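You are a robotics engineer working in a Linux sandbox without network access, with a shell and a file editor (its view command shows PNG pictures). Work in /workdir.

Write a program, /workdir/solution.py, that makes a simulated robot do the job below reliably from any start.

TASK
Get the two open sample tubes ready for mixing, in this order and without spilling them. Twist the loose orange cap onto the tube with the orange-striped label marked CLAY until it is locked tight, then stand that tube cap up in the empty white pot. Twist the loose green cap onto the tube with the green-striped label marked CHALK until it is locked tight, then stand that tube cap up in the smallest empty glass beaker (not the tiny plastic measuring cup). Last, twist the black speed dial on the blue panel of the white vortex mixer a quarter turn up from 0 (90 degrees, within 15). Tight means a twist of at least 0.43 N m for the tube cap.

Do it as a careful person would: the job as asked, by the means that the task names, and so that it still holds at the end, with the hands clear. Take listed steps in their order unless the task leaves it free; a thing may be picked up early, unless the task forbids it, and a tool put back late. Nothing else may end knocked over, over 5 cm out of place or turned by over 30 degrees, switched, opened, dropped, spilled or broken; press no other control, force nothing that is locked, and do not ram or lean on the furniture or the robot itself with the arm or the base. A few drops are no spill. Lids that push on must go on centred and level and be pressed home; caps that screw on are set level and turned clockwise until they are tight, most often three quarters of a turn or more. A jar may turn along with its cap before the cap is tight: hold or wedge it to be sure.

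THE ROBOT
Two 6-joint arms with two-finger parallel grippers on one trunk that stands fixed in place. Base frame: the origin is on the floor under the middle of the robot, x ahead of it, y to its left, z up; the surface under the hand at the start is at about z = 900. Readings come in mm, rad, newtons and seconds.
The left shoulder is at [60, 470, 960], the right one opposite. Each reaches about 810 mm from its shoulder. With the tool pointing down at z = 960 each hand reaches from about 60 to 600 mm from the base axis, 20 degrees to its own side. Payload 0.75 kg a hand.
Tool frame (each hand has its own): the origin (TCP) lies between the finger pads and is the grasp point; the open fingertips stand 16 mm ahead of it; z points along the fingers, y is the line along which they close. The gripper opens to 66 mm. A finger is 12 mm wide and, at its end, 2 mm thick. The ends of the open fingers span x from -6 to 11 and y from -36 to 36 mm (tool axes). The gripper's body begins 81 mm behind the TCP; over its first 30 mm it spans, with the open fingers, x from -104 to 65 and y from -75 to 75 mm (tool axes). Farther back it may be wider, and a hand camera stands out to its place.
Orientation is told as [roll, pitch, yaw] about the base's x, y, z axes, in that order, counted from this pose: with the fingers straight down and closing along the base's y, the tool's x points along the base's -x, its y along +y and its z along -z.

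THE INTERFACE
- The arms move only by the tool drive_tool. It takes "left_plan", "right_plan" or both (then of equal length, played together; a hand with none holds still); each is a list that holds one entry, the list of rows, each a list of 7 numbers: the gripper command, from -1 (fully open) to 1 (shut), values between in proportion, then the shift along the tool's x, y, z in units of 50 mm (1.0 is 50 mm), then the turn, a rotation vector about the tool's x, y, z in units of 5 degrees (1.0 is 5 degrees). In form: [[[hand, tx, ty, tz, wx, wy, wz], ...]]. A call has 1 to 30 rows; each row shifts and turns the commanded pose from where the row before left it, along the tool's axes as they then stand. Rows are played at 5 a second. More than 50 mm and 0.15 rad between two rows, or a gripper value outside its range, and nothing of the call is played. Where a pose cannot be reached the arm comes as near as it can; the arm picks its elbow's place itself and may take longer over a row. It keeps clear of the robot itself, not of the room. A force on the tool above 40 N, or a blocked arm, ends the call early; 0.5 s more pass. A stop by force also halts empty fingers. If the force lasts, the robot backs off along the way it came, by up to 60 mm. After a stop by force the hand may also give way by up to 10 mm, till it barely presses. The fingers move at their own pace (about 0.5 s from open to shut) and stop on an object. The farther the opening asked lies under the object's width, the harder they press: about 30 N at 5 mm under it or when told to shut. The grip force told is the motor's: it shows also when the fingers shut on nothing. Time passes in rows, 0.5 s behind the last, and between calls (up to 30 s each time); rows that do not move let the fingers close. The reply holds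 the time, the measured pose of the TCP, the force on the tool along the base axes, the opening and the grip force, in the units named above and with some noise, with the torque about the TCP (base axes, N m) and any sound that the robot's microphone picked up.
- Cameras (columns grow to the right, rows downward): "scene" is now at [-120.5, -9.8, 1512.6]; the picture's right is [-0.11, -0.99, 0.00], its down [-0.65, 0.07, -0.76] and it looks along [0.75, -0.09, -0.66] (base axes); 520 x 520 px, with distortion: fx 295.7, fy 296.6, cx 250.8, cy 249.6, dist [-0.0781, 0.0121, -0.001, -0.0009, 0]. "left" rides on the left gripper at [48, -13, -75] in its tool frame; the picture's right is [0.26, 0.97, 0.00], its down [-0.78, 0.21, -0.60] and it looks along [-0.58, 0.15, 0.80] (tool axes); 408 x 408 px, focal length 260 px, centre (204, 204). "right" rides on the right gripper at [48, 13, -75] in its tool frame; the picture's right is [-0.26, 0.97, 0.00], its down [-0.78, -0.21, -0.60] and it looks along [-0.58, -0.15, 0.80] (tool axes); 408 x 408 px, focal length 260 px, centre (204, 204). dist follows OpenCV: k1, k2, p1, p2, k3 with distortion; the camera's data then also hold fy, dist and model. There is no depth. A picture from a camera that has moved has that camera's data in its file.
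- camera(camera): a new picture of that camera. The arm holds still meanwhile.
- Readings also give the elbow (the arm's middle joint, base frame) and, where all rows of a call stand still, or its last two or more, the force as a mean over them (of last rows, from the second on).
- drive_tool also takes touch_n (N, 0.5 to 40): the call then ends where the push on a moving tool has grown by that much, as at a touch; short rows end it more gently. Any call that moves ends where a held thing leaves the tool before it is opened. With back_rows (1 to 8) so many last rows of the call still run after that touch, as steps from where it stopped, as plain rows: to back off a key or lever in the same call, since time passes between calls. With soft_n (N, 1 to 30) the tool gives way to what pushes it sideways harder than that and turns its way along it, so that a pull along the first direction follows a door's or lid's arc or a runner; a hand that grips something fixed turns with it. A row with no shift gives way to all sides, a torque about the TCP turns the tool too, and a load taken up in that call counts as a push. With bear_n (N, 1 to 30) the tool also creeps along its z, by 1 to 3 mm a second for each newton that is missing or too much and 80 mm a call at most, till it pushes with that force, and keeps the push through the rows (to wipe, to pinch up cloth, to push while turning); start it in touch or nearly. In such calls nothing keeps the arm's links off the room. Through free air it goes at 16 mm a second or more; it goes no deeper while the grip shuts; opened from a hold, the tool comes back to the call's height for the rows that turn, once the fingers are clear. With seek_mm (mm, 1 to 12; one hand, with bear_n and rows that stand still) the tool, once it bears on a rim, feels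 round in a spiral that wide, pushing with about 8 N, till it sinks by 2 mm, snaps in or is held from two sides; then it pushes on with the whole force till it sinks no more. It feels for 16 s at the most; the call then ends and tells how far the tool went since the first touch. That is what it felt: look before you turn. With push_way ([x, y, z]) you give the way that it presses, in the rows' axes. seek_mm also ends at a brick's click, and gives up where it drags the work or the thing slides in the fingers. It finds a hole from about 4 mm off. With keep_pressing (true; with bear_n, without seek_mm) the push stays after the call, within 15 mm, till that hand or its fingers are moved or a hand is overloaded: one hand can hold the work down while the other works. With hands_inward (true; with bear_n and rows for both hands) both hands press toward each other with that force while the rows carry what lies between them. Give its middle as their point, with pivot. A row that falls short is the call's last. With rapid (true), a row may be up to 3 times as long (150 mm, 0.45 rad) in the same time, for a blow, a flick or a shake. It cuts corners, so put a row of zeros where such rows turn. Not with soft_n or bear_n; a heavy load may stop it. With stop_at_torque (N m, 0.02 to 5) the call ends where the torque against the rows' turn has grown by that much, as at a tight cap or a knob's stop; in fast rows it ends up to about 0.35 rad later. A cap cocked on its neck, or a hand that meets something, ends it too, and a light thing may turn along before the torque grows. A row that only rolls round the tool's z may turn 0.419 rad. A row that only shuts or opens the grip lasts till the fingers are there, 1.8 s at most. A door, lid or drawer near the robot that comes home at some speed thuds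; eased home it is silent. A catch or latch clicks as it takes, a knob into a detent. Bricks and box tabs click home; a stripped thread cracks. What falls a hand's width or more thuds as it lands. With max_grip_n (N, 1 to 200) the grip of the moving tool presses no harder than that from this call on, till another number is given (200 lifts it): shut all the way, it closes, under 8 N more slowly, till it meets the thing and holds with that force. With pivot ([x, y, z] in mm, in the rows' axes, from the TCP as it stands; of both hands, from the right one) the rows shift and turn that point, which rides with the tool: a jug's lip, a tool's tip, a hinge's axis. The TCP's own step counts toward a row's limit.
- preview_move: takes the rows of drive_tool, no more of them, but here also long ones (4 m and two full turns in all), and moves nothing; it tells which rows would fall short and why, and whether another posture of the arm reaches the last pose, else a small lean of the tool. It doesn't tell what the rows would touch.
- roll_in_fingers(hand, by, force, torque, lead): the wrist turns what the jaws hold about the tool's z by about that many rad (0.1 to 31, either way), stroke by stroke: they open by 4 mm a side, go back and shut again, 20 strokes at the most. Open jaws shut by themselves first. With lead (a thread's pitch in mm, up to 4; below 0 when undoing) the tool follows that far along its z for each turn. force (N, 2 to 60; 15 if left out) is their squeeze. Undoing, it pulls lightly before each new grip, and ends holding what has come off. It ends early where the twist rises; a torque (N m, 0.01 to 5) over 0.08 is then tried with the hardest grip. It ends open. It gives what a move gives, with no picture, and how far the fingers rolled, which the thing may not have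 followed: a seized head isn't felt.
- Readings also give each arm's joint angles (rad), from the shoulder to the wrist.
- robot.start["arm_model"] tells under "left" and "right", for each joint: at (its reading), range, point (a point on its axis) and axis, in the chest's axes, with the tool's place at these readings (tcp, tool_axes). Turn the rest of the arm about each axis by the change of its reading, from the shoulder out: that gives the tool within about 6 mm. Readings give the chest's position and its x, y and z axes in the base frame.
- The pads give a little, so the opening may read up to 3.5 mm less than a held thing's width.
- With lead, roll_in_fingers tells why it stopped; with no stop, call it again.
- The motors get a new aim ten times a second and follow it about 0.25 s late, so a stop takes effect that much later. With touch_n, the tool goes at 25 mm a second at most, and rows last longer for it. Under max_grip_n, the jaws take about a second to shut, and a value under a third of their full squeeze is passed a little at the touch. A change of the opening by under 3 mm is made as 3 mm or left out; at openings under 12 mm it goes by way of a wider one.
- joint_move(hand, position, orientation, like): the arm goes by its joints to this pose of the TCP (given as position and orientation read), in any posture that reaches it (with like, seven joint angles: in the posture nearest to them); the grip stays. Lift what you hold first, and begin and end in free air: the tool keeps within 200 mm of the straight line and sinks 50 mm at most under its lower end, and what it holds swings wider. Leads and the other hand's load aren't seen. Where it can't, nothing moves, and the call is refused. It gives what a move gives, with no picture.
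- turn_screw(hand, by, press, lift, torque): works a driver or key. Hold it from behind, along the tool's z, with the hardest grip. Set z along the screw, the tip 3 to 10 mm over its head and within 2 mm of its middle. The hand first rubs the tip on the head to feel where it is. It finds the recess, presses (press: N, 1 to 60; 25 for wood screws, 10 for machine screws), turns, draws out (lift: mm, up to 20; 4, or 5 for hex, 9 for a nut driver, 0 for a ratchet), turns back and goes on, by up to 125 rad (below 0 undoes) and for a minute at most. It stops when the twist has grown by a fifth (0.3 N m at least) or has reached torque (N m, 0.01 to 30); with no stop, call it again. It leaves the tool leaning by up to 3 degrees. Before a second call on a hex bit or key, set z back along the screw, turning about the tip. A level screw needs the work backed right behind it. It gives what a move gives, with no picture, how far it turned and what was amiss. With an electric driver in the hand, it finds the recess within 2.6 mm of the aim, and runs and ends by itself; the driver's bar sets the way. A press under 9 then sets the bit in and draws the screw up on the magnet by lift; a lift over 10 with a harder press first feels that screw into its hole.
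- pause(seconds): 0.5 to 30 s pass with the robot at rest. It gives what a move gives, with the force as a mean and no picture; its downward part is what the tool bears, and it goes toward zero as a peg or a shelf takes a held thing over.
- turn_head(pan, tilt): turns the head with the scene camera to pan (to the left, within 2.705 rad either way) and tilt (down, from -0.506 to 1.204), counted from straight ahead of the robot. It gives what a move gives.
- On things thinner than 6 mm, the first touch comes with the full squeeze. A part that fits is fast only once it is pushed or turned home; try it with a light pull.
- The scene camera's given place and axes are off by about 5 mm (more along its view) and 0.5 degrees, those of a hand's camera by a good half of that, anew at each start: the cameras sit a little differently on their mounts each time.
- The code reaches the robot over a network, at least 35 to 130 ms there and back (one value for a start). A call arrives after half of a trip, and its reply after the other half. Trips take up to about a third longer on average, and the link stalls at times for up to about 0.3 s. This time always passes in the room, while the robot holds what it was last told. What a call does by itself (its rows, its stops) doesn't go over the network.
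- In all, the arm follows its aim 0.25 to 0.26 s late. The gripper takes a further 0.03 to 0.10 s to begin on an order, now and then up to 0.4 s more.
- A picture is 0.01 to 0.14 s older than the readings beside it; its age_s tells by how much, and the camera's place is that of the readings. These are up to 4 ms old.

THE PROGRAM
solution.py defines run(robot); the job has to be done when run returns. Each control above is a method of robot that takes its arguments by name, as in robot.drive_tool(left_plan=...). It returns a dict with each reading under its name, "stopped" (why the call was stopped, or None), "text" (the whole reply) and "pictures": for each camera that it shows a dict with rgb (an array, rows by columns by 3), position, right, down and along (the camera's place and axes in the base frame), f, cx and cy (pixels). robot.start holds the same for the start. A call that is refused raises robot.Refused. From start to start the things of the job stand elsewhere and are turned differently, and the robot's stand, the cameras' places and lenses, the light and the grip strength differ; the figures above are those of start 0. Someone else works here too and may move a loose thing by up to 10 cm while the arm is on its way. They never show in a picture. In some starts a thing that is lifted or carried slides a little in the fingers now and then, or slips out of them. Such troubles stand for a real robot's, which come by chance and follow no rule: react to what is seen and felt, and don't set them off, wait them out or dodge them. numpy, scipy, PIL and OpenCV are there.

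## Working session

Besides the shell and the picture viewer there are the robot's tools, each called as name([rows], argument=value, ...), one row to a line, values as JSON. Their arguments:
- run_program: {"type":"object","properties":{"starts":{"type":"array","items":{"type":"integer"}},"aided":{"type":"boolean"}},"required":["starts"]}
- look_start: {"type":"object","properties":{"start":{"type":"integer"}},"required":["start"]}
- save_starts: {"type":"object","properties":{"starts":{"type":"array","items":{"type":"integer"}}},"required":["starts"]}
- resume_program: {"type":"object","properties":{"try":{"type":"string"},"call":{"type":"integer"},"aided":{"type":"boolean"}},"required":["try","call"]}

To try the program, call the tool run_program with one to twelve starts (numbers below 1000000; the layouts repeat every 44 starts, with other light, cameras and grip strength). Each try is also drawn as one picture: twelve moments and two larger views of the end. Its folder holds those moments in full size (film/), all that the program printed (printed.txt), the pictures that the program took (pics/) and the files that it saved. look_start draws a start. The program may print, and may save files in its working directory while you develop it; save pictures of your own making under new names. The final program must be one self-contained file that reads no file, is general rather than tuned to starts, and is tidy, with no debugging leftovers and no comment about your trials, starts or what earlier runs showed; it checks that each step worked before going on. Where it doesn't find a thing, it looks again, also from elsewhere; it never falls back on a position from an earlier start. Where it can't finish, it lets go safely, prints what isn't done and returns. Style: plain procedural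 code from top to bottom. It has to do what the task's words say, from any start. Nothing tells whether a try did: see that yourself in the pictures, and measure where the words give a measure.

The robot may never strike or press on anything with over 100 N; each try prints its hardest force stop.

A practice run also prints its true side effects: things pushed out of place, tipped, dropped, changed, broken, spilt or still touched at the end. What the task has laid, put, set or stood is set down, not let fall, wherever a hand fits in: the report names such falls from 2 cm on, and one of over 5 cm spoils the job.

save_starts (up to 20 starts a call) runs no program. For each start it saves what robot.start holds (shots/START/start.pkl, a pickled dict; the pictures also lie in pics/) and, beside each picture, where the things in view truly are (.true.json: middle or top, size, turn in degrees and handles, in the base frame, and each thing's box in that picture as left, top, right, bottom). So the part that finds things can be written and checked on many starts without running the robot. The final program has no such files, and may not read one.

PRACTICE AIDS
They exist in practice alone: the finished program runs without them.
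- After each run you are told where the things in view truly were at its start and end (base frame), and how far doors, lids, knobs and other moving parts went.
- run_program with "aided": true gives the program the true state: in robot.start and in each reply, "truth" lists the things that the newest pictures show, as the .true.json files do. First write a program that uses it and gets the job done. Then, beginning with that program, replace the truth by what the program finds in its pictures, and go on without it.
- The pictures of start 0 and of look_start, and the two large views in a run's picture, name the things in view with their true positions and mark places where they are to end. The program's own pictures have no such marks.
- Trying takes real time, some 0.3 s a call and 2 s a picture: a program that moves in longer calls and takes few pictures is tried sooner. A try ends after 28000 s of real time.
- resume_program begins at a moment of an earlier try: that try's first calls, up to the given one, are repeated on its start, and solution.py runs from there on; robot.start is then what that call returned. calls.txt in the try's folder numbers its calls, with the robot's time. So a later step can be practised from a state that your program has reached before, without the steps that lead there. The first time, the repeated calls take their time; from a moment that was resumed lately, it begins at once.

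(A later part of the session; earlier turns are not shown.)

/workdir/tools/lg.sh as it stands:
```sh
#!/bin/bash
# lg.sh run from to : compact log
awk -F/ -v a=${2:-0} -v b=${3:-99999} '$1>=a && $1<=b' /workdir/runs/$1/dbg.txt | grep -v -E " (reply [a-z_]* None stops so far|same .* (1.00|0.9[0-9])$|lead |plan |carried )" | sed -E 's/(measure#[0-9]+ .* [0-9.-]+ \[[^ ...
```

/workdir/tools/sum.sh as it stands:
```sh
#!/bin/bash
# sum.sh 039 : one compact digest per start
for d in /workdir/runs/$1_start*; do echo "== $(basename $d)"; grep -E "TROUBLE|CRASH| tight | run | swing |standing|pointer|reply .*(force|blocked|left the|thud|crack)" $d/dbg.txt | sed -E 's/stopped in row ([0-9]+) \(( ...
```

run_program(starts=[4439,4437,4441,4413,4419,4427,4428,4430,4440,4443,4426,4415], aided=true)

```text
start 4439: the program ran to its end; ended at 574 s after 335 calls; force stops 0; side effects: none; picture: runs/041_start4439/film.png
truly, at the start (base frame, mm): sample tube middle [511.0, -253.0, 955.0], turned -59.0 degrees; rod pot middle [623.0, -297.0, 945.0], turned -148.0 degrees; sample tube middle [486.0, -74.0, 955.0], turned -75.0 degrees; small beaker middle [713.0, -156.0, 936.0], turned 99.0 degrees; vortex speed dial middle [643.0, 8.0, 953.0], turned to 0.0 degrees (shut 0.0, open 180.0); tube cap middle [400.0, -240.0, 906.0], turned -90.0 degrees; tube cap middle [400.0, -80.0, 906.0], turned -90.0 degrees; beaker with blue crystals middle [630.0, 435.0, 947.0], turned -90.0 degrees; heat dial middle [609.0, 320.0, 951.0], turned to 0.0 degrees (shut 0.0, open 180.0); large beaker middle [645.0, 540.0, 956.0], turned -90.0 degrees
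truly, at the end (base frame, mm): sample tube middle [623.0, -297.0, 959.0], turned -69.0 degrees; rod pot middle [623.0, -297.0, 945.0], turned -149.0 degrees; sample tube middle [713.0, -157.0, 959.0], turned -96.0 degrees; small beaker middle [713.0, -156.0, 936.0], turned 99.0 degrees; vortex speed dial middle [643.0, 9.0, 953.0], turned to 92.7 degrees (shut 0.0, open 180.0); tube cap middle [391.0, -640.0, 993.0], turned -110.0 degrees; sample tube middle [391.0, -640.0, 948.0], turned -110.0 degrees; glass beaker middle [458.0, -587.0, 945.0], turned -115.0 degrees; tube cap middle [623.0, -297.0, 1011.0], turned 150.0 degrees; heat dial middle [609.0, 320.0, 951.0], turned to 0.0 degrees (shut 0.0, open 180.0); measuring cup middle [592.0, -445.0, 919.0], turned -90.0 degrees; beaker with blue crystals middle [630.0, 435.0, 947.0], turned -90.0 degrees
truly, parts that move: vortex speed dial turns from 0 (shut) to 180 (open) degrees: 0 at the start, 0 to 92.7 on the way, 92.7 at the end; heat dial turns from 0 (shut) to 180 (open) degrees: 0 at the start, 0 to 0 on the way, 0 at the end; stir dial turns from 0 (shut) to 180 (open) degrees: 0 at the start, 0 to 0 on the way, 0 at the end; vortex cup slides from 0 (shut) to 4 (open) mm: -0 at the start, -0 to -0 on the way, -0 at the end; dial turns from 0 (shut) to 355 (open) degrees: 0 at the start, 0 to 0 on the way, 0 at the end; rate key slides from 0 (shut) to 2 (open) mm: -0 at the start, -0 to -0 on the way, -0 at the end; volume key slides from 0 (shut) to 2 (open) mm: -0 at the start, -0 to -0 on the way, -0 at the end; syringe drawer slides from 0 (shut) to 340 (open) mm: 0 at the start, 0 to 0 on the way, 0 at the end
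Done.

start 4437: the program ran to its end; ended at 705 s after 405 calls; force stops 2, the hardest at 40 N; side effects: none; picture: runs/041_start4437/film.png
truly, at the start (base frame, mm): sample tube middle [480.0, -240.0, 955.0], turned 80.0 degrees; rod pot middle [750.0, -206.0, 945.0], turned 90.0 degrees; sample tube middle [478.0, -71.0, 955.0], turned 29.0 degrees; small beaker middle [615.0, -84.0, 936.0], turned -110.0 degrees; vortex speed dial middle [643.0, 108.0, 953.0], turned to 0.0 degrees (shut 0.0, open 180.0); tube cap middle [400.0, -140.0, 906.0], turned -90.0 degrees; tube cap middle [400.0, 20.0, 906.0], turned -90.0 degrees; heat dial middle [609.0, 420.0, 951.0], turned to 0.0 degrees (shut 0.0, open 180.0); tube cap middle [391.0, -540.0, 993.0], turned -110.0 degrees; stir dial middle [609.0, 320.0, 951.0], turned to 0.0 degrees (shut 0.0, open 180.0); beaker with blue crystals middle [630.0, 535.0, 947.0], turned -90.0 degrees; glass beaker middle [458.0, -487.0, 945.0], turned -115.0 degrees; measuring cup middle [592.0, -345.0, 919.0], turned -90.0 degrees; sample tube middle [391.0, -540.0, 948.0], turned -110.0 degrees; large beaker middle [645.0, 640.0, 956.0], turned -90.0 degrees
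truly, at the end (base frame, mm): sample tube middle [752.0, -205.0, 959.0], turned 99.0 degrees; rod pot middle [750.0, -206.0, 945.0], turned 90.0 degrees; sample tube middle [615.0, -82.0, 959.0], turned -3.0 degrees; small beaker middle [615.0, -84.0, 936.0], turned -110.0 degrees; vortex speed dial middle [643.0, 108.0, 953.0], turned to 88.0 degrees (shut 0.0, open 180.0); tube cap middle [391.0, -540.0, 993.0], turned -110.0 degrees; sample tube middle [391.0, -540.0, 948.0], turned -110.0 degrees; glass beaker middle [458.0, -487.0, 945.0], turned -115.0 degrees; rubber stopper middle [453.0, -503.0, 922.0], turned -90.0 degrees; steel nut middle [419.0, -640.0, 902.0], turned -75.0 degrees; heat dial middle [609.0, 420.0, 951.0], turned to 0.0 degrees (shut 0.0, open 180.0); rate key middle [564.0, -557.0, 945.0], slid to -0.0 (shut 0.0, open 2.0); stir dial middle [609.0, 320.0, 951.0], turned to 0.0 degrees (shut 0.0, open 180.0); volume key middle [564.0, -581.0, 945.0], slid to -0.0 (shut 0.0, open 2.0); measuring cup middle [592.0, -345.0, 919.0], turned -90.0 degrees; stop key middle [564.0, -605.0, 945.0], slid to -0.0 (shut 0.0, open 2.0)
truly, parts that move: vortex speed dial turns from 0 (shut) to 180 (open) degrees: 0 at the start, 0 to 88 on the way, 88 at the end; heat dial turns from 0 (shut) to 180 (open) degrees: 0 at the start, 0 to 0 on the way, 0 at the end; stir dial turns from 0 (shut) to 180 (open) degrees: 0 at the start, 0 to 0 on the way, 0 at the end; rate key slides from 0 (shut) to 2 (open) mm: -0 at the start, -0 to -0 on the way, -0 at the end; volume key slides from 0 (shut) to 2 (open) mm: -0 at the start, -0 to -0 on the way, -0 at the end; run key slides from 0 (shut) to 2 (open) mm: -0 at the start, -0 to -0 on the way, -0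 at the end; stop key slides from 0 (shut) to 2 (open) mm: -0 at the start, -0 to -0 on the way, -0 at the end; vortex cup slides from 0 (shut) to 4 (open) mm: -0 at the start, -0 to -0 on the way, -0 at the end
screw_on the green cap doesn't get tight
Done.

start 4441: the program ran to its end; ended at 588 s after 348 calls; force stops 0; side effects: none; picture: runs/041_start4441/film.png
truly, at the start (base frame, mm): sample tube middle [409.0, -18.0, 955.0], turned 169.0 degrees; rod pot middle [569.0, 7.0, 945.0], turned 103.0 degrees; sample tube middle [357.0, 39.0, 955.0], turned -120.0 degrees; small beaker middle [670.0, -74.0, 936.0], turned 13.0 degrees; vortex speed dial middle [593.0, 208.0, 953.0], turned to 0.0 degrees (shut 0.0, open 180.0); tube cap middle [350.0, 120.0, 906.0], turned -90.0 degrees; tube cap middle [350.0, -40.0, 906.0], turned -90.0 degrees; tube cap middle [341.0, -440.0, 993.0], turned -110.0 degrees; glass beaker middle [408.0, -387.0, 945.0], turned -115.0 degrees; measuring cup middle [542.0, -245.0, 919.0], turned -90.0 degrees; stir dial middle [559.0, 420.0, 951.0], turned to 0.0 degrees (shut 0.0, open 180.0); sample tube middle [341.0, -440.0, 948.0], turned -110.0 degrees; vortex cup middle [673.0, 230.0, 994.0], slid to -0.0 (shut 0.0, open 4.0); vortex mixer middle [658.0, 230.0, 941.0], turned -90.0 degrees
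truly, at the end (base frame, mm): sample tube middle [572.0, 7.0, 959.0], turned 163.0 degrees; rod pot middle [569.0, 7.0, 945.0], turned 103.0 degrees; sample tube middle [673.0, -73.0, 959.0], turned -138.0 degrees; small beaker middle [670.0, -74.0, 936.0], turned 13.0 degrees; vortex speed dial middle [594.0, 206.0, 953.0], turned to 88.4 degrees (shut 0.0, open 180.0); tube cap middle [341.0, -440.0, 993.0], turned -110.0 degrees; sample tube middle [341.0, -440.0, 948.0], turned -110.0 degrees; glass beaker middle [408.0, -387.0, 945.0], turned -115.0 degrees; rubber stopper middle [403.0, -403.0, 922.0], turned -90.0 degrees; steel nut middle [369.0, -540.0, 902.0], turned -75.0 degrees; rate key middle [514.0, -457.0, 945.0], slid to -0.0 (shut 0.0, open 2.0); volume key middle [514.0, -481.0, 945.0], slid to -0.0 (shut 0.0, open 2.0); stop key middle [514.0, -505.0, 945.0], slid to -0.0 (shut 0.0, open 2.0); stir dial middle [559.0, 420.0, 951.0], turned to 0.0 degrees (shut 0.0, open 180.0); run key middle [514.0, -529.0, 945.0], slid to -0.0 (shut 0.0, open 2.0); syringe tip cap middle [390.0, -622.0, 908.0], turned -90.0 degrees
truly, parts that move: vortex speed dial turns from 0 (shut) to 180 (open) degrees: 0 at the start, 0 to 88.4 on the way, 88.4 at the end; stir dial turns from 0 (shut) to 180 (open) degrees: 0 at the start, 0 to 0 on the way, 0 at the end; vortex cup slides from 0 (shut) to 4 (open) mm: -0 at the start, -0 to -0 on the way, -0 at the end; heat dial turns from 0 (shut) to 180 (open) degrees: 0 at the start, 0 to 0 on the way, 0 at the end; rate key slides from 0 (shut) to 2 (open) mm: -0 at the start, -0 to -0 on the way, -0 at the end; volume key slides from 0 (shut) to 2 (open) mm: -0 at the start, -0 to -0 on the way, -0 at the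 end; stop key slides from 0 (shut) to 2 (open) mm: -0 at the start, -0 to -0 on the way, -0 at the end; run key slides from 0 (shut) to 2 (open) mm: -0 at the start, -0 to -0 on the way, -0 at the end
stand_in the CLAY tube doesn't go into the pot
Done.

start 4413: the program ran to its end; ended at 618 s after 371 calls; force stops 1, the hardest at 40 N; side effects: none; picture: runs/041_start4413/film.png
truly, at the start (base frame, mm): sample tube middle [430.0, -158.0, 955.0], turned 168.0 degrees; rod pot middle [654.0, -76.0, 945.0], turned -165.0 degrees; sample tube middle [420.0, 232.0, 955.0], turned -149.0 degrees; small beaker middle [533.0, 130.0, 936.0], turned 162.0 degrees; vortex speed dial middle [593.0, 208.0, 953.0], turned to 0.0 degrees (shut 0.0, open 180.0); tube cap middle [341.0, -440.0, 993.0], turned -110.0 degrees; sample tube middle [341.0, -440.0, 948.0], turned -110.0 degrees; glass beaker middle [408.0, -387.0, 945.0], turned -115.0 degrees; steel nut middle [369.0, -540.0, 902.0], turned -75.0 degrees; tube cap middle [350.0, 120.0, 906.0], turned -90.0 degrees; volume key middle [514.0, -481.0, 945.0], slid to -0.0 (shut 0.0, open 2.0); rate key middle [514.0, -457.0, 945.0], slid to -0.0 (shut 0.0, open 2.0); stop key middle [514.0, -505.0, 945.0], slid to -0.0 (shut 0.0, open 2.0); run key middle [514.0, -529.0, 945.0], slid to -0.0 (shut 0.0, open 2.0); syringe tip cap middle [390.0, -622.0, 908.0], turned -90.0 degrees; tube cap middle [350.0, -40.0, 906.0], turned -90.0 degrees
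truly, at the end (base frame, mm): sample tube middle [656.0, -75.0, 959.0], turned 158.0 degrees; rod pot middle [654.0, -76.0, 945.0], turned -165.0 degrees; sample tube middle [533.0, 125.0, 959.0], turned -160.0 degrees; small beaker middle [533.0, 130.0, 936.0], turned 162.0 degrees; vortex speed dial middle [593.0, 208.0, 953.0], turned to 88.5 degrees (shut 0.0, open 180.0); tube cap middle [341.0, -440.0, 993.0], turned -110.0 degrees; sample tube middle [341.0, -440.0, 948.0], turned -110.0 degrees; glass beaker middle [408.0, -387.0, 945.0], turned -115.0 degrees; rubber stopper middle [403.0, -403.0, 922.0], turned -90.0 degrees; steel nut middle [369.0, -540.0, 902.0], turned -75.0 degrees; rate key middle [514.0, -457.0, 945.0], slid to -0.0 (shut 0.0, open 2.0); volume key middle [514.0, -481.0, 945.0], slid to -0.0 (shut 0.0, open 2.0); stop key middle [514.0, -505.0, 945.0], slid to -0.0 (shut 0.0, open 2.0); stir dial middle [559.0, 420.0, 951.0], turned to 0.0 degrees (shut 0.0, open 180.0); run key middle [514.0, -529.0, 945.0], slid to -0.0 (shut 0.0, open 2.0); heat dial middle [559.0, 520.0, 951.0], turned to 0.0 degrees (shut 0.0, open 180.0)
truly, parts that move: vortex speed dial turns from 0 (shut) to 180 (open) degrees: 0 at the start, 0 to 88.5 on the way, 88.5 at the end; volume key slides from 0 (shut) to 2 (open) mm: -0 at the start, -0 to -0 on the way, -0 at the end; rate key slides from 0 (shut) to 2 (open) mm: -0 at the start, -0 to -0 on the way, -0 at the end; stop key slides from 0 (shut) to 2 (open) mm: -0 at the start, -0 to -0 on the way, -0 at the end; run key slides from 0 (shut) to 2 (open) mm: -0 at the start, -0 to -0 on the way, -0 at the end; stir dial turns from 0 (shut) to 180 (open) degrees: 0 at the start, 0 to 0 on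 the way, 0 at the end; heat dial turns from 0 (shut) to 180 (open) degrees: 0 at the start, 0 to 0 on the way, 0 at the end; vortex cup slides from 0 (shut) to 4 (open) mm: -0 at the start, -0 to -0 on the way, -0 at the end
screw_on the orange cap doesn't get tight
Done.

start 4419: the program ran to its end; ended at 561 s after 335 calls; force stops 0; side effects: none; picture: runs/041_start4419/film.png
truly, at the start (base frame, mm): sample tube middle [414.0, -123.0, 955.0], turned 42.0 degrees; rod pot middle [526.0, -146.0, 945.0], turned 101.0 degrees; sample tube middle [468.0, 217.0, 955.0], turned 67.0 degrees; small beaker middle [645.0, -52.0, 936.0], turned 76.0 degrees; vortex speed dial middle [593.0, 158.0, 953.0], turned to 0.0 degrees (shut 0.0, open 180.0); tube cap middle [341.0, -490.0, 993.0], turned -110.0 degrees; sample tube middle [341.0, -490.0, 948.0], turned -110.0 degrees; glass beaker middle [408.0, -437.0, 945.0], turned -115.0 degrees; rubber stopper middle [403.0, -453.0, 922.0], turned -90.0 degrees; steel nut middle [369.0, -590.0, 902.0], turned -75.0 degrees; tube cap middle [350.0, 70.0, 906.0], turned -90.0 degrees; rate key middle [514.0, -507.0, 945.0], slid to -0.0 (shut 0.0, open 2.0); volume key middle [514.0, -531.0, 945.0], slid to -0.0 (shut 0.0, open 2.0); stop key middle [514.0, -555.0, 945.0], slid to -0.0 (shut 0.0, open 2.0); run key middle [514.0, -579.0, 945.0], slid to -0.0 (shut 0.0, open 2.0); syringe tip cap middle [390.0, -672.0, 908.0], turned -90.0 degrees
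truly, at the end (base frame, mm): sample tube middle [526.0, -146.0, 959.0], turned 32.0 degrees; rod pot middle [526.0, -146.0, 945.0], turned 101.0 degrees; sample tube middle [646.0, -51.0, 959.0], turned 18.0 degrees; small beaker middle [645.0, -52.0, 936.0], turned 75.0 degrees; vortex speed dial middle [593.0, 157.0, 953.0], turned to 88.3 degrees (shut 0.0, open 180.0); tube cap middle [341.0, -490.0, 993.0], turned -110.0 degrees; sample tube middle [341.0, -490.0, 948.0], turned -110.0 degrees; glass beaker middle [408.0, -437.0, 945.0], turned -115.0 degrees; rubber stopper middle [403.0, -453.0, 922.0], turned -90.0 degrees; steel nut middle [369.0, -590.0, 902.0], turned -75.0 degrees; rate key middle [514.0, -507.0, 945.0], slid to -0.0 (shut 0.0, open 2.0); stir dial middle [559.0, 370.0, 951.0], turned to 0.0 degrees (shut 0.0, open 180.0); volume key middle [514.0, -531.0, 945.0], slid to -0.0 (shut 0.0, open 2.0); heat dial middle [559.0, 470.0, 951.0], turned to 0.0 degrees (shut 0.0, open 180.0); stop key middle [514.0, -555.0, 945.0], slid to -0.0 (shut 0.0, open 2.0); run key middle [514.0, -579.0, 945.0], slid to -0.0 (shut 0.0, open 2.0)
truly, parts that move: vortex speed dial turns from 0 (shut) to 180 (open) degrees: 0 at the start, 0 to 88.3 on the way, 88.3 at the end; rate key slides from 0 (shut) to 2 (open) mm: -0 at the start, -0 to -0 on the way, -0 at the end; volume key slides from 0 (shut) to 2 (open) mm: -0 at the start, -0 to -0 on the way, -0 at the end; stop key slides from 0 (shut) to 2 (open) mm: -0 at the start, -0 to -0 on the way, -0 at the end; run key slides from 0 (shut) to 2 (open) mm: -0 at the start, -0 to -0 on the way, -0 at the end; stir dial turns from 0 (shut) to 180 (open) degrees: 0 at the start, 0 to 0 on the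 way, 0 at the end; heat dial turns from 0 (shut) to 180 (open) degrees: 0 at the start, 0 to 0 on the way, 0 at the end; vortex cup slides from 0 (shut) to 4 (open) mm: -0 at the start, -0 to -0 on the way, -0 at the end
Done.

start 4427: the program ran to its end; ended at 556 s after 313 calls; force stops 0; side effects: none; picture: runs/041_start4427/film.png
truly, at the start (base frame, mm): sample tube middle [492.0, -221.0, 955.0], turned 159.0 degrees; rod pot middle [597.0, -171.0, 945.0], turned -9.0 degrees; sample tube middle [494.0, 195.0, 955.0], turned -36.0 degrees; small beaker middle [605.0, 23.0, 936.0], turned 20.0 degrees; vortex speed dial middle [643.0, 108.0, 953.0], turned to 0.0 degrees (shut 0.0, open 180.0); tube cap middle [391.0, -540.0, 993.0], turned -110.0 degrees; sample tube middle [391.0, -540.0, 948.0], turned -110.0 degrees; glass beaker middle [458.0, -487.0, 945.0], turned -115.0 degrees; rubber stopper middle [453.0, -503.0, 922.0], turned -90.0 degrees; steel nut middle [419.0, -640.0, 902.0], turned -75.0 degrees; rate key middle [564.0, -557.0, 945.0], slid to -0.0 (shut 0.0, open 2.0); volume key middle [564.0, -581.0, 945.0], slid to -0.0 (shut 0.0, open 2.0); stop key middle [564.0, -605.0, 945.0], slid to -0.0 (shut 0.0, open 2.0); heat dial middle [609.0, 420.0, 951.0], turned to 0.0 degrees (shut 0.0, open 180.0); run key middle [564.0, -629.0, 945.0], slid to -0.0 (shut 0.0, open 2.0); syringe tip cap middle [440.0, -722.0, 908.0], turned -90.0 degrees
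truly, at the end (base frame, mm): sample tube middle [596.0, -169.0, 959.0], turned 158.0 degrees; rod pot middle [597.0, -171.0, 945.0], turned -9.0 degrees; sample tube middle [606.0, 23.0, 959.0], turned -48.0 degrees; small beaker middle [605.0, 23.0, 936.0], turned 20.0 degrees; vortex speed dial middle [643.0, 108.0, 953.0], turned to 88.0 degrees (shut 0.0, open 180.0); tube cap middle [391.0, -540.0, 993.0], turned -110.0 degrees; sample tube middle [391.0, -540.0, 948.0], turned -110.0 degrees; glass beaker middle [458.0, -487.0, 945.0], turned -115.0 degrees; rubber stopper middle [453.0, -503.0, 922.0], turned -90.0 degrees; steel nut middle [419.0, -640.0, 902.0], turned -75.0 degrees; heat dial middle [609.0, 420.0, 951.0], turned to 0.0 degrees (shut 0.0, open 180.0); stir dial middle [609.0, 320.0, 951.0], turned to 0.0 degrees (shut 0.0, open 180.0); measuring cup middle [592.0, -345.0, 919.0], turned -90.0 degrees; stop key middle [564.0, -605.0, 945.0], slid to -0.0 (shut 0.0, open 2.0); tube cap middle [596.0, -169.0, 1011.0], turned 76.0 degrees; run key middle [564.0, -629.0, 945.0], slid to -0.0 (shut 0.0, open 2.0)
truly, parts that move: vortex speed dial turns from 0 (shut) to 180 (open) degrees: 0 at the start, 0 to 88 on the way, 88 at the end; rate key slides from 0 (shut) to 2 (open) mm: -0 at the start, -0 to -0 on the way, -0 at the end; volume key slides from 0 (shut) to 2 (open) mm: -0 at the start, -0 to -0 on the way, -0 at the end; stop key slides from 0 (shut) to 2 (open) mm: -0 at the start, -0 to -0 on the way, -0 at the end; heat dial turns from 0 (shut) to 180 (open) degrees: 0 at the start, 0 to 0 on the way, 0 at the end; run key slides from 0 (shut) to 2 (open) mm: -0 at the start, -0 to -0 on the way, -0 at the end; stir dial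 turns from 0 (shut) to 180 (open) degrees: 0 at the start, 0 to 0 on the way, 0 at the end; vortex cup slides from 0 (shut) to 4 (open) mm: -0 at the start, -0 to -0 on the way, -0 at the end
Done.

start 4428: the program ran to its end; ended at 549 s after 328 calls; force stops 0; side effects: none; picture: runs/041_start4428/film.png
truly, at the start (base frame, mm): sample tube middle [445.0, -193.0, 955.0], turned 64.0 degrees; rod pot middle [565.0, -172.0, 945.0], turned 157.0 degrees; sample tube middle [453.0, -125.0, 955.0], turned -3.0 degrees; small beaker middle [668.0, -113.0, 936.0], turned -55.0 degrees; vortex speed dial middle [593.0, 58.0, 953.0], turned to 0.0 degrees (shut 0.0, open 180.0); tube cap middle [350.0, -190.0, 906.0], turned -90.0 degrees; tube cap middle [350.0, -30.0, 906.0], turned -90.0 degrees; heat dial middle [559.0, 370.0, 951.0], turned to 0.0 degrees (shut 0.0, open 180.0); beaker with blue crystals middle [580.0, 485.0, 947.0], turned -90.0 degrees; large beaker middle [595.0, 590.0, 956.0], turned -90.0 degrees; stir dial middle [559.0, 270.0, 951.0], turned to 0.0 degrees (shut 0.0, open 180.0); measuring cup middle [542.0, -395.0, 919.0], turned -90.0 degrees; glass beaker middle [408.0, -537.0, 945.0], turned -115.0 degrees; tube cap middle [341.0, -590.0, 993.0], turned -110.0 degrees
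truly, at the end (base frame, mm): sample tube middle [565.0, -171.0, 959.0], turned 57.0 degrees; rod pot middle [565.0, -172.0, 945.0], turned 157.0 degrees; sample tube middle [669.0, -112.0, 959.0], turned -34.0 degrees; small beaker middle [668.0, -113.0, 936.0], turned -55.0 degrees; vortex speed dial middle [594.0, 55.0, 953.0], turned to 91.5 degrees (shut 0.0, open 180.0); tube cap middle [341.0, -590.0, 993.0], turned -110.0 degrees; glass beaker middle [408.0, -537.0, 945.0], turned -115.0 degrees; sample tube middle [341.0, -590.0, 948.0], turned -110.0 degrees; rubber stopper middle [403.0, -553.0, 922.0], turned -90.0 degrees; heat dial middle [559.0, 370.0, 951.0], turned to 0.0 degrees (shut 0.0, open 180.0); measuring cup middle [542.0, -395.0, 919.0], turned -90.0 degrees; stir dial middle [559.0, 270.0, 951.0], turned to 0.0 degrees (shut 0.0, open 180.0); rate key middle [514.0, -607.0, 945.0], slid to -0.0 (shut 0.0, open 2.0); beaker with blue crystals middle [580.0, 485.0, 947.0], turned -90.0 degrees; tube cap middle [565.0, -171.0, 1011.0], turned 124.0 degrees; volume key middle [514.0, -631.0, 945.0], slid to -0.0 (shut 0.0, open 2.0)
truly, parts that move: vortex speed dial turns from 0 (shut) to 180 (open) degrees: 0 at the start, 0 to 91.6 on the way, 91.5 at the end; heat dial turns from 0 (shut) to 180 (open) degrees: 0 at the start, 0 to 0 on the way, 0 at the end; stir dial turns from 0 (shut) to 180 (open) degrees: 0 at the start, 0 to 0 on the way, 0 at the end; rate key slides from 0 (shut) to 2 (open) mm: -0 at the start, -0 to -0 on the way, -0 at the end; volume key slides from 0 (shut) to 2 (open) mm: -0 at the start, -0 to -0 on the way, -0 at the end; stop key slides from 0 (shut) to 2 (open) mm: -0 at the start, -0 to -0 on the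 way, -0 at the end; run key slides from 0 (shut) to 2 (open) mm: -0 at the start, -0 to -0 on the way, -0 at the end; vortex cup slides from 0 (shut) to 4 (open) mm: -0 at the start, -0 to -0 on the way, -0 at the end
Done.

start 4430: the program ran to its end; ended at 745 s after 437 calls; force stops 0; side effects: none; picture: runs/041_start4430/film.png
truly, at the start (base frame, mm): sample tube middle [304.0, -185.0, 955.0], turned 1.0 degrees; rod pot middle [539.0, -261.0, 945.0], turned -103.0 degrees; sample tube middle [360.0, -40.0, 955.0], turned 93.0 degrees; small beaker middle [671.0, -154.0, 936.0], turned -135.0 degrees; vortex speed dial middle [593.0, 108.0, 953.0], turned to 0.0 degrees (shut 0.0, open 180.0); tube cap middle [350.0, -140.0, 906.0], turned -90.0 degrees; tube cap middle [350.0, 20.0, 906.0], turned -90.0 degrees; heat dial middle [559.0, 420.0, 951.0], turned to 0.0 degrees (shut 0.0, open 180.0); beaker with blue crystals middle [580.0, 535.0, 947.0], turned -90.0 degrees; stir dial middle [559.0, 320.0, 951.0], turned to 0.0 degrees (shut 0.0, open 180.0); measuring cup middle [542.0, -345.0, 919.0], turned -90.0 degrees; glass beaker middle [408.0, -487.0, 945.0], turned -115.0 degrees; tube cap middle [341.0, -540.0, 993.0], turned -110.0 degrees; large beaker middle [595.0, 640.0, 956.0], turned -90.0 degrees; sample tube middle [341.0, -540.0, 948.0], turned -110.0 degrees; hotplate stirrer middle [653.0, 370.0, 945.0], turned -90.0 degrees
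truly, at the end (base frame, mm): sample tube middle [541.0, -260.0, 959.0], turned -9.0 degrees; rod pot middle [539.0, -261.0, 945.0], turned -103.0 degrees; sample tube middle [671.0, -154.0, 959.0], turned 60.0 degrees; small beaker middle [671.0, -154.0, 936.0], turned -135.0 degrees; vortex speed dial middle [593.0, 108.0, 953.0], turned to 88.4 degrees (shut 0.0, open 180.0); tube cap middle [341.0, -540.0, 993.0], turned -110.0 degrees; sample tube middle [341.0, -540.0, 948.0], turned -110.0 degrees; glass beaker middle [408.0, -487.0, 945.0], turned -115.0 degrees; rubber stopper middle [403.0, -504.0, 922.0], turned -90.0 degrees; tube cap middle [541.0, -260.0, 1011.0], turned -49.0 degrees; heat dial middle [559.0, 420.0, 951.0], turned to 0.0 degrees (shut 0.0, open 180.0); stir dial middle [559.0, 320.0, 951.0], turned to 0.0 degrees (shut 0.0, open 180.0); steel nut middle [369.0, -640.0, 902.0], turned -75.0 degrees; measuring cup middle [542.0, -345.0, 919.0], turned -90.0 degrees; stop key middle [514.0, -605.0, 945.0], slid to -0.0 (shut 0.0, open 2.0); run key middle [514.0, -629.0, 945.0], slid to -0.0 (shut 0.0, open 2.0)
truly, parts that move: vortex speed dial turns from 0 (shut) to 180 (open) degrees: 0 at the start, 0 to 88.4 on the way, 88.4 at the end; heat dial turns from 0 (shut) to 180 (open) degrees: 0 at the start, 0 to 0 on the way, 0 at the end; stir dial turns from 0 (shut) to 180 (open) degrees: 0 at the start, 0 to 0 on the way, 0 at the end; rate key slides from 0 (shut) to 2 (open) mm: -0 at the start, -0 to -0 on the way, -0 at the end; volume key slides from 0 (shut) to 2 (open) mm: -0 at the start, -0 to -0 on the way, -0 at the end; stop key slides from 0 (shut) to 2 (open) mm: -0 at the start, -0 to -0 on the way, -0 at the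 end; vortex cup slides from 0 (shut) to 4 (open) mm: -0 at the start, -0 to -0 on the way, -0 at the end; dial turns from 0 (shut) to 355 (open) degrees: 0 at the start, 0 to 0 on the way, 0 at the end
screw_on the left hand didn't get hold of the green cap
screw_on the green cap doesn't get tight
screw_on the green cap doesn't get tight
Done.

start 4440: the program ran to its end; ended at 490 s after 271 calls; force stops 0; side effects: none; picture: runs/041_start4440/film.png
truly, at the start (base frame, mm): sample tube middle [362.0, -133.0, 955.0], turned -67.0 degrees; rod pot middle [527.0, -318.0, 945.0], turned 112.0 degrees; sample tube middle [400.0, -57.0, 955.0], turned -123.0 degrees; small beaker middle [657.0, -130.0, 936.0], turned 153.0 degrees; vortex speed dial middle [593.0, 58.0, 953.0], turned to 0.0 degrees (shut 0.0, open 180.0); tube cap middle [350.0, -190.0, 906.0], turned -90.0 degrees; tube cap middle [350.0, -30.0, 906.0], turned -90.0 degrees; heat dial middle [559.0, 370.0, 951.0], turned to 0.0 degrees (shut 0.0, open 180.0); beaker with blue crystals middle [580.0, 485.0, 947.0], turned -90.0 degrees; large beaker middle [595.0, 590.0, 956.0], turned -90.0 degrees; stir dial middle [559.0, 270.0, 951.0], turned to 0.0 degrees (shut 0.0, open 180.0)
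truly, at the end (base frame, mm): sample tube middle [529.0, -318.0, 959.0], turned -93.0 degrees; rod pot middle [527.0, -318.0, 945.0], turned 112.0 degrees; sample tube middle [658.0, -128.0, 959.0], turned -150.0 degrees; small beaker middle [657.0, -130.0, 936.0], turned 153.0 degrees; vortex speed dial middle [594.0, 57.0, 953.0], turned to 88.5 degrees (shut 0.0, open 180.0); tube cap middle [341.0, -590.0, 993.0], turned -110.0 degrees; tube cap middle [529.0, -318.0, 1011.0], turned 72.0 degrees; glass beaker middle [408.0, -537.0, 945.0], turned -115.0 degrees; sample tube middle [341.0, -590.0, 948.0], turned -110.0 degrees; rubber stopper middle [403.0, -553.0, 922.0], turned -90.0 degrees; heat dial middle [559.0, 370.0, 951.0], turned to 0.0 degrees (shut 0.0, open 180.0); measuring cup middle [542.0, -395.0, 919.0], turned -90.0 degrees; stir dial middle [559.0, 270.0, 951.0], turned to 0.0 degrees (shut 0.0, open 180.0); beaker with blue crystals middle [580.0, 485.0, 947.0], turned -90.0 degrees; rate key middle [514.0, -607.0, 945.0], slid to -0.0 (shut 0.0, open 2.0); volume key middle [514.0, -631.0, 945.0], slid to -0.0 (shut 0.0, open 2.0)
truly, parts that move: vortex speed dial turns from 0 (shut) to 180 (open) degrees: 0 at the start, 0 to 88.5 on the way, 88.5 at the end; heat dial turns from 0 (shut) to 180 (open) degrees: 0 at the start, 0 to 0 on the way, 0 at the end; stir dial turns from 0 (shut) to 180 (open) degrees: 0 at the start, 0 to 0 on the way, 0 at the end; rate key slides from 0 (shut) to 2 (open) mm: -0 at the start, -0 to -0 on the way, -0 at the end; volume key slides from 0 (shut) to 2 (open) mm: -0 at the start, -0 to -0 on the way, -0 at the end; stop key slides from 0 (shut) to 2 (open) mm: -0 at the start, -0 to -0 on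 the way, -0 at the end; vortex cup slides from 0 (shut) to 4 (open) mm: -0 at the start, -0 to -0 on the way, -0 at the end; run key slides from 0 (shut) to 2 (open) mm: -0 at the start, -0 to -0 on the way, -0 at the end
Done.

start 4443: the program ran to its end; ended at 515 s after 315 calls; force stops 0; side effects: none; picture: runs/041_start4443/film.png
truly, at the start (base frame, mm): sample tube middle [456.0, -26.0, 955.0], turned -89.0 degrees; rod pot middle [668.0, 149.0, 945.0], turned 168.0 degrees; sample tube middle [420.0, 176.0, 955.0], turned 150.0 degrees; small beaker middle [536.0, 150.0, 936.0], turned 166.0 degrees; vortex speed dial middle [593.0, 358.0, 953.0], turned to 0.0 degrees (shut 0.0, open 180.0); tube cap middle [341.0, -290.0, 993.0], turned -110.0 degrees; syringe tip cap middle [390.0, -472.0, 908.0], turned -90.0 degrees; steel nut middle [369.0, -390.0, 902.0], turned -75.0 degrees; tube cap middle [350.0, 270.0, 906.0], turned -90.0 degrees; sample tube middle [341.0, -290.0, 948.0], turned -110.0 degrees; run key middle [514.0, -379.0, 945.0], slid to -0.0 (shut 0.0, open 2.0); stop key middle [514.0, -355.0, 945.0], slid to -0.0 (shut 0.0, open 2.0); volume key middle [514.0, -331.0, 945.0], slid to -0.0 (shut 0.0, open 2.0); glass beaker middle [408.0, -237.0, 945.0], turned -115.0 degrees; rate key middle [514.0, -307.0, 945.0], slid to -0.0 (shut 0.0, open 2.0); tube cap middle [350.0, 110.0, 906.0], turned -90.0 degrees
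truly, at the end (base frame, mm): sample tube middle [670.0, 145.0, 959.0], turned -65.0 degrees; rod pot middle [668.0, 149.0, 945.0], turned 168.0 degrees; sample tube middle [537.0, 147.0, 959.0], turned 131.0 degrees; small beaker middle [536.0, 150.0, 936.0], turned 166.0 degrees; vortex speed dial middle [594.0, 356.0, 953.0], turned to 92.1 degrees (shut 0.0, open 180.0); tube cap middle [341.0, -290.0, 993.0], turned -110.0 degrees; sample tube middle [341.0, -290.0, 948.0], turned -110.0 degrees; steel nut middle [369.0, -390.0, 902.0], turned -75.0 degrees; syringe tip cap middle [390.0, -472.0, 908.0], turned -90.0 degrees; glass beaker middle [408.0, -237.0, 945.0], turned -115.0 degrees; run key middle [514.0, -379.0, 945.0], slid to -0.0 (shut 0.0, open 2.0); stop key middle [514.0, -355.0, 945.0], slid to -0.0 (shut 0.0, open 2.0); volume key middle [514.0, -331.0, 945.0], slid to -0.0 (shut 0.0, open 2.0); rate key middle [514.0, -307.0, 945.0], slid to -0.0 (shut 0.0, open 2.0); tube cap middle [537.0, 147.0, 1011.0], turned 101.0 degrees; stir dial middle [559.0, 570.0, 951.0], turned to 0.0 degrees (shut 0.0, open 180.0)
truly, parts that move: vortex speed dial turns from 0 (shut) to 180 (open) degrees: 0 at the start, 0 to 92.2 on the way, 92.1 at the end; run key slides from 0 (shut) to 2 (open) mm: -0 at the start, -0 to -0 on the way, -0 at the end; stop key slides from 0 (shut) to 2 (open) mm: -0 at the start, -0 to -0 on the way, -0 at the end; volume key slides from 0 (shut) to 2 (open) mm: -0 at the start, -0 to -0 on the way, -0 at the end; rate key slides from 0 (shut) to 2 (open) mm: -0 at the start, -0 to -0 on the way, -0 at the end; stir dial turns from 0 (shut) to 180 (open) degrees: 0 at the start, 0 to 0 on the way, 0 at the end; vortex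 cup slides from 0 (shut) to 4 (open) mm: -0 at the start, -0 to -0 on the way, -0 at the end; dial turns from 0 (shut) to 355 (open) degrees: 0 at the start, 0 to 0 on the way, 0 at the end
Done.

start 4426: the program ran to its end; ended at 517 s after 289 calls; force stops 0; side effects: none; picture: runs/041_start4426/film.png
truly, at the start (base frame, mm): sample tube middle [405.0, -62.0, 955.0], turned 50.0 degrees; rod pot middle [625.0, -106.0, 945.0], turned 65.0 degrees; sample tube middle [339.0, 199.0, 955.0], turned 89.0 degrees; small beaker middle [548.0, 63.0, 936.0], turned -71.0 degrees; vortex speed dial middle [593.0, 158.0, 953.0], turned to 0.0 degrees (shut 0.0, open 180.0); tube cap middle [341.0, -490.0, 993.0], turned -110.0 degrees; sample tube middle [341.0, -490.0, 948.0], turned -110.0 degrees; glass beaker middle [408.0, -437.0, 945.0], turned -115.0 degrees; rubber stopper middle [403.0, -453.0, 922.0], turned -90.0 degrees; tube cap middle [350.0, 70.0, 906.0], turned -90.0 degrees; steel nut middle [369.0, -590.0, 902.0], turned -75.0 degrees; rate key middle [514.0, -507.0, 945.0], slid to -0.0 (shut 0.0, open 2.0); volume key middle [514.0, -531.0, 945.0], slid to -0.0 (shut 0.0, open 2.0); stop key middle [514.0, -555.0, 945.0], slid to -0.0 (shut 0.0, open 2.0); run key middle [514.0, -579.0, 945.0], slid to -0.0 (shut 0.0, open 2.0); syringe tip cap middle [390.0, -672.0, 908.0], turned -90.0 degrees
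truly, at the end (base frame, mm): sample tube middle [624.0, -106.0, 959.0], turned 33.0 degrees; rod pot middle [625.0, -106.0, 945.0], turned 65.0 degrees; sample tube middle [549.0, 60.0, 959.0], turned 107.0 degrees; small beaker middle [548.0, 63.0, 936.0], turned -71.0 degrees; vortex speed dial middle [594.0, 156.0, 953.0], turned to 90.3 degrees (shut 0.0, open 180.0); tube cap middle [341.0, -490.0, 993.0], turned -110.0 degrees; sample tube middle [341.0, -490.0, 948.0], turned -110.0 degrees; glass beaker middle [408.0, -437.0, 945.0], turned -115.0 degrees; rubber stopper middle [403.0, -453.0, 922.0], turned -90.0 degrees; steel nut middle [369.0, -590.0, 902.0], turned -75.0 degrees; rate key middle [514.0, -507.0, 945.0], slid to -0.0 (shut 0.0, open 2.0); volume key middle [514.0, -531.0, 945.0], slid to -0.0 (shut 0.0, open 2.0); stir dial middle [559.0, 370.0, 951.0], turned to 0.0 degrees (shut 0.0, open 180.0); stop key middle [514.0, -555.0, 945.0], slid to -0.0 (shut 0.0, open 2.0); heat dial middle [559.0, 470.0, 951.0], turned to 0.0 degrees (shut 0.0, open 180.0); run key middle [514.0, -579.0, 945.0], slid to -0.0 (shut 0.0, open 2.0)
truly, parts that move: vortex speed dial turns from 0 (shut) to 180 (open) degrees: 0 at the start, 0 to 90.3 on the way, 90.3 at the end; rate key slides from 0 (shut) to 2 (open) mm: -0 at the start, -0 to -0 on the way, -0 at the end; volume key slides from 0 (shut) to 2 (open) mm: -0 at the start, -0 to -0 on the way, -0 at the end; stop key slides from 0 (shut) to 2 (open) mm: -0 at the start, -0 to -0 on the way, -0 at the end; run key slides from 0 (shut) to 2 (open) mm: -0 at the start, -0 to -0 on the way, -0 at the end; stir dial turns from 0 (shut) to 180 (open) degrees: 0 at the start, 0 to 0 on the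 way, 0 at the end; heat dial turns from 0 (shut) to 180 (open) degrees: 0 at the start, 0 to 0 on the way, 0 at the end; vortex cup slides from 0 (shut) to 4 (open) mm: -0 at the start, -0 to -0 on the way, -0 at the end
Done.

start 4415: the program ran to its end; ended at 635 s after 335 calls; force stops 0; side effects: none; picture: runs/041_start4415/film.png
truly, at the start (base frame, mm): sample tube middle [473.0, -113.0, 955.0], turned 79.0 degrees; rod pot middle [571.0, -28.0, 945.0], turned 128.0 degrees; sample tube middle [502.0, 57.0, 955.0], turned -84.0 degrees; small beaker middle [660.0, -52.0, 936.0], turned 106.0 degrees; vortex speed dial middle [593.0, 158.0, 953.0], turned to 0.0 degrees (shut 0.0, open 180.0); tube cap middle [350.0, -90.0, 906.0], turned -90.0 degrees; tube cap middle [350.0, 70.0, 906.0], turned -90.0 degrees; measuring cup middle [542.0, -295.0, 919.0], turned -90.0 degrees; tube cap middle [341.0, -490.0, 993.0], turned -110.0 degrees; glass beaker middle [408.0, -437.0, 945.0], turned -115.0 degrees; stir dial middle [559.0, 370.0, 951.0], turned to 0.0 degrees (shut 0.0, open 180.0)
truly, at the end (base frame, mm): sample tube middle [571.0, -29.0, 959.0], turned 76.0 degrees; rod pot middle [571.0, -28.0, 945.0], turned 128.0 degrees; sample tube middle [660.0, -52.0, 959.0], turned -116.0 degrees; small beaker middle [660.0, -52.0, 936.0], turned 106.0 degrees; vortex speed dial middle [593.0, 158.0, 953.0], turned to 88.9 degrees (shut 0.0, open 180.0); tube cap middle [341.0, -490.0, 993.0], turned -110.0 degrees; sample tube middle [341.0, -490.0, 948.0], turned -110.0 degrees; glass beaker middle [408.0, -437.0, 945.0], turned -115.0 degrees; rubber stopper middle [403.0, -454.0, 922.0], turned -90.0 degrees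; rate key middle [514.0, -507.0, 945.0], slid to -0.0 (shut 0.0, open 2.0); steel nut middle [369.0, -590.0, 902.0], turned -75.0 degrees; volume key middle [514.0, -531.0, 945.0], slid to -0.0 (shut 0.0, open 2.0); stir dial middle [559.0, 370.0, 951.0], turned to 0.0 degrees (shut 0.0, open 180.0); heat dial middle [559.0, 470.0, 951.0], turned to 0.0 degrees (shut 0.0, open 180.0); stop key middle [514.0, -555.0, 945.0], slid to -0.0 (shut 0.0, open 2.0); run key middle [514.0, -579.0, 945.0], slid to -0.0 (shut 0.0, open 2.0)
truly, parts that move: vortex speed dial turns from 0 (shut) to 180 (open) degrees: 0 at the start, 0 to 88.9 on the way, 88.9 at the end; stir dial turns from 0 (shut) to 180 (open) degrees: 0 at the start, 0 to 0 on the way, 0 at the end; heat dial turns from 0 (shut) to 180 (open) degrees: 0 at the start, 0 to 0 on the way, 0 at the end; rate key slides from 0 (shut) to 2 (open) mm: -0 at the start, -0 to -0 on the way, -0 at the end; volume key slides from 0 (shut) to 2 (open) mm: -0 at the start, -0 to -0 on the way, -0 at the end; stop key slides from 0 (shut) to 2 (open) mm: -0 at the start, -0 to -0 on the way, -0 at the end; run key slides from 0 (shut) to 2 (open) mm: -0 at the start, -0 to -0 on the way, -0 at the end; vortex cup slides from 0 (shut) to 4 (open) mm: -0 at the start, -0 to -0 on the way, -0 at the end
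Done.
```

```bash
cd /workdir; cp -r src tmp/src_ctx7; W=135 tools/sum.sh 041 | grep -v -E "pointer|standing|slides"
```

```text
== 041_start4413
107/225 run  2.83 0.08 -10.15 34.40
124/246 tight  0.79 0.12 34.20 21.80 [413.3,-162.8,1020.3] [2.6,5.1,16.]
130/256 tight  1.59 0.15 34.20 22.50 [413.9,-163.1,1019.4] [-5.5,-2.8,17.9]
136/261 reply drive_tool stopped in row 15 (right hand): the force on the tool passed its limit at 40 N (the readin stopped in row 15 (
136/264 tight stopped in row 15 (right hand): the force on  1.93 -0.14 34.20 22.50 [416.,-162.9,1019.] [1.4,1.6,5.7]
146/281 TROUBLE screw_on the orange cap doesn't get tight
175/324 tight  -1.97 0.11 34.60 21.80 [415.5,-164.7,1018.4] [6.3,4.7,19.3]
181/334 tight T15 -1.61 0.05 34.90 21.80 [416.8,-163.4,1017.6] [5.1,4.4,6.4]
191/348 swing left out of reach [-0.9,0.1,1.6,0.1,-0.,-0.1] [-0.3,-0.4,1.5,-0.,1.9,0.]
291/492 run T28 2.04 -0.29 -9.70 34.20
297/503 tight T20 2.49 -0.17 34.20 21.00 [384.4,199.1,1018.] [6.9,-6.8,8.4]
== 041_start4415
137/314 run T27 1.85 -0.34 -9.45 34.30
144/324 tight T11 2.02 0.07 34.20 21.80 [443.2,-153.3,1017.6] [2.3,1.2,3.2]
263/502 run T27 1.81 -0.48 -8.60 34.20
270/513 tight T15 2.10 -0.02 34.20 20.70 [428.7,124.2,1017.4] [2.1,-2.7,3.8]
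== 041_start4419
95/214 run T27 1.81 -0.61 -9.29 34.50
101/222 tight T11 1.95 0.05 34.50 21.00 [418.2,-123.6,1017.] [2.,2.3,2.7]
249/416 run T26 1.73 -0.35 -7.80 34.20
255/428 tight T17 2.09 -0.30 34.20 21.00 [449.2,175.,1019.7] [-0.8,1.8,0.9]
== 041_start4426
126/268 run T26 1.74 -0.52 -10.07 34.30
132/276 tight T10 1.83 0.10 34.30 21.10 [423.6,-127.2,1017.6] [2.4,3.9,4.1]
218/405 run T28 2.08 -0.42 -10.29 34.30
224/414 tight T14 2.32 0.00 34.70 21.80 [338.,209.3,1020.5] [-2.1,0.7,1.3]
== 041_start4427
114/243 run T27 1.84 -0.51 -9.09 33.90
120/253 tight T16 2.17 0.11 33.90 20.30 [365.7,-221.5,1017.3] [0.4,-0.6,0.9]
248/446 run T26 1.78 -0.38 -8.05 34.70
254/457 tight T15 2.09 -0.05 34.30 20.70 [439.4,173.7,1017.8] [5.2,-5.5,6.5]
== 041_start4428
124/244 run T27 1.86 -0.50 -8.89 34.30
130/252 tight T10 1.96 0.06 34.30 20.50 [310.7,-95.5,1018.4] [-0.7,0.9,1.7]
231/398 run T26 1.73 -0.43 -9.44 34.30
237/411 tight T24 2.39 0.00 34.30 20.20 [438.5,-144.4,1017.6] [1.,1.7,3.8]
== 041_start4430
97/219 run T27 1.82 -0.37 -9.37 34.40
105/228 tight T8 1.88 0.04 34.40 21.60 [306.4,-182.9,1019.4] [-2.6,-1.7,3.4]
208/390 run  2.84 0.02 -6.05 34.40
229/416 TROUBLE screw_on the left hand didn't get hold of the green cap
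253/454 tight  -1.97 0.08 34.20 21.80 [443.6,182.8,1019.2] [9.2,-8.5,23.9]
259/465 tight  -1.17 0.06 34.40 22.10 [443.6,182.9,1018.1] [-8.1,5.2,13.1]
263/474 tight  -0.37 0.13 34.40 22.10 [446.6,184.,1016.9] [-10.1,8.6,14.6]
273/489 TROUBLE screw_on the green cap doesn't get tight
301/530 tight  -1.95 0.09 34.20 21.60 [444.5,183.5,1018.] [6.1,-7.,20.7]
305/539 tight  -1.15 0.08 34.40 21.80 [444.9,183.9,1016.8] [-3.9,2.3,15.3]
313/553 tight  -0.38 0.49 34.20 22.40 [448.,185.,1015.6] [-8.3,4.8,13.2]
323/569 TROUBLE screw_on the green cap doesn't get tight
349/608 tight T18 -2.30 0.03 34.40 20.70 [446.8,182.2,1018.9] [5.2,-3.5,5.2]
== 041_start4437
116/244 run T27 1.92 -0.39 -9.15 34.50
122/252 tight T13 2.15 0.03 34.50 20.40 [370.9,-223.,1017.4] [-0.4,-1.4,0.9]
265/481 run  2.84 0.06 -10.02 34.50
278/500 tight  0.77 0.10 34.20 21.60 [441.5,-152.,1019.5] [-10.6,-7.7,9.9]
284/511 tight  1.57 0.09 34.20 21.90 [442.,-151.1,1018.9] [-2.7,-2.,18.]
290/516 reply drive_tool stopped in row 11 (right hand): the force on the tool passed its limit at 40 N (the readin stopped in row 11 (
290/518 tight stopped in row 11 (right hand): the force on  1.76 -0.09 34.20 21.90 [442.2,-150.8,1018.6] [0.1,0.3,2.8]
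301/537 TROUBLE screw_on the green cap doesn't get tight
330/580 tight  -1.96 0.13 34.80 21.30 [442.9,-152.,1020.1] [11.3,9.3,26.5]
337/585 reply drive_tool stopped in row 24 (right hand): the force on the tool passed its limit at 40 N (the readin stopped in row 24 (
337/592 tight stopped in row 24 (right hand): the force on  -1.25 0.04 34.80 21.60 [445.5,-152.9,1019.] [-0.8,0.6,3.]
344/606 tight T25 -0.56 -0.09 34.80 21.90 [449.3,-146.1,1015.4] [4.7,4.7,4.8]
== 041_start4439
137/285 run T27 1.91 -0.52 -8.67 34.40
143/292 tight T10 2.03 0.05 34.40 20.70 [437.5,-181.,1018.7] [4.3,4.2,5.4]
251/443 run T28 2.12 -0.48 -10.29 34.20
259/453 tight T17 2.52 0.02 34.20 20.70 [441.7,-175.9,1018.2] [6.2,4.5,6.5]
== 041_start4440
102/219 run T27 1.96 -0.52 -9.37 34.60
108/226 tight T8 1.99 -0.03 34.60 20.50 [359.3,-135.6,1017.9] [6.4,7.5,9.2]
203/379 run T27 1.97 -0.44 -8.97 34.60
209/389 tight T16 2.28 -0.34 34.60 20.20 [388.,-100.4,1017.5] [1.4,2.8,3.6]
== 041_start4441
101/209 swing left out of reach [-1.,0.3,1.3,-0.8,-0.,0.7] [-1.2,0.4,1.3,-0.9,-0.6,0.8]
121/239 run T26 1.77 -0.34 -9.97 34.20
127/248 tight T16 2.11 -0.04 34.20 20.30 [399.,-198.7,1020.6] [0.,-1.3,1.5]
177/318 TROUBLE stand_in the CLAY tube doesn't go into the pot
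271/461 run T27 1.88 -0.40 -8.54 34.60
277/471 tight T19 2.30 -0.18 34.70 20.40 [421.2,149.6,1016.2] [1.2,-1.,3.4]
== 041_start4443
145/269 run T26 1.69 -0.32 -9.34 34.20
151/277 tight T13 1.90 0.03 34.20 19.50 [375.2,-96.7,1018.4] [5.4,5.6,7.1]
234/398 run T29 2.35 -0.47 -10.02 34.20
251/422 tight T25 0.75 0.00 34.20 19.80 [427.6,178.6,1016.5] [4.5,-4.5,4.5]
```

```bash
cd /workdir; cat > tools/tr.py <<'E'
import pickle,sys,numpy as np
run,a,b=sys.argv[1],int(sys.argv[2]),int(sys.argv[3]); hand=sys.argv[4]; xy=np.array(list(map(float,sys.argv[5:7])))
L=pickle.load(open('/workdir/runs/'+run+'/log.pkl','rb'))
oth='left' if hand=='right' else 'right'
for i in range(a-1,b):
    n,k,r=L[i]
    t=[t for t in r.get('truth',[]) if t['name'] in('tube cap','sample tube') and np.hypot(*(np.array(t['centre'][:2])-xy))<40]
    who=''.join(h[0] for h in('left','right') if h+'_plan' in k) or k.get('camera','')[:1].upper()
    rows=len(k.get(hand+'_plan',k.get(oth+'_plan',[[]]))[0])
    s=' '.join('%s%s y%.0f t%.1f'%(x['name'][0],np.round(x['centre'],1).tolist(),x.get('yaw',0),x.get('tilt',0)) for x in t) if n=='camera' else ''
    print(i+1,who,rows,'z%.1f r%.2f g%.1f/%.1f Fz%.0f T%.2f'%(r[hand+'_position'][2],r[hand+'_joint angles'][6],r[hand+'_finger_gap'],r[oth+'_finger_gap'],r[hand+'_ft_force'][2],r[hand+'_ft_torque'][2]),s)
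E
python3 tools/tr.py 041_start4413 96 184 right 414 -163 | awk '$2=="L"||$2=="R"||$2=="S"||$3>8'; W=150 tools/lg.sh 041_start4413 90 110
```

```text
98 r 23 z1080.5 r-2.75 g34.4/25.0 Fz-12 T-0.09 
96/203 grip CLAY tube 25.00
101/211 measure#45 rim  0.57 [417.2,-159.3,899.8] [-0.016,-0.009]
101/211 measure#46 cap from below  0.69 [415.9,-159.3,1019.9] [0.001,-0.013]
102/213 steer [-0.4,-1.,-3.8] [1.4,0.8,8.] [1.4,1.,109.8]
103/213 measure#47 rim  0.57 [414.,-161.7,900.] [0.013,0.012]
103/213 measure#48 cap from below  0.72 [416.6,-159.3,1018.1] [-0.001,-0.016]
104/215 steer [-1.1,-1.1,-5.5] [0.7,-0.5,2.6] [1.4,0.8,110.]
105/215 measure#49 rim  0.64 [418.5,-159.,899.9] [-0.025,-0.012]
105/215 measure#50 cap from below  0.63 [416.3,-160.8,1012.7] [0.001,-0.01]
106/217 steer [-0.6,0.5,-5.6] [0.4,-0.8,-2.5] [1.6,0.9,109.9]
107/225 run  2.83 0.08 -10.15 34.40Traceback (most recent call last):
  File "/workdir/tools/tr.py", line 11, in <module>
    print(i+1,who,rows,'z%.1f r%.2f g%.1f/%.1f Fz%.0f T%.2f'%(r[hand+'_position'][2],r[hand+'_joint angles'][6],r[hand+'_finger_gap'],r[oth+'_finger_gap'],r[hand+'_ft_force'][2],r[hand+'_ft_torque'][2]),s)
                                                              ~^^^^^^^^^^^^^^^^^^
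KeyError: 'right_position'
```

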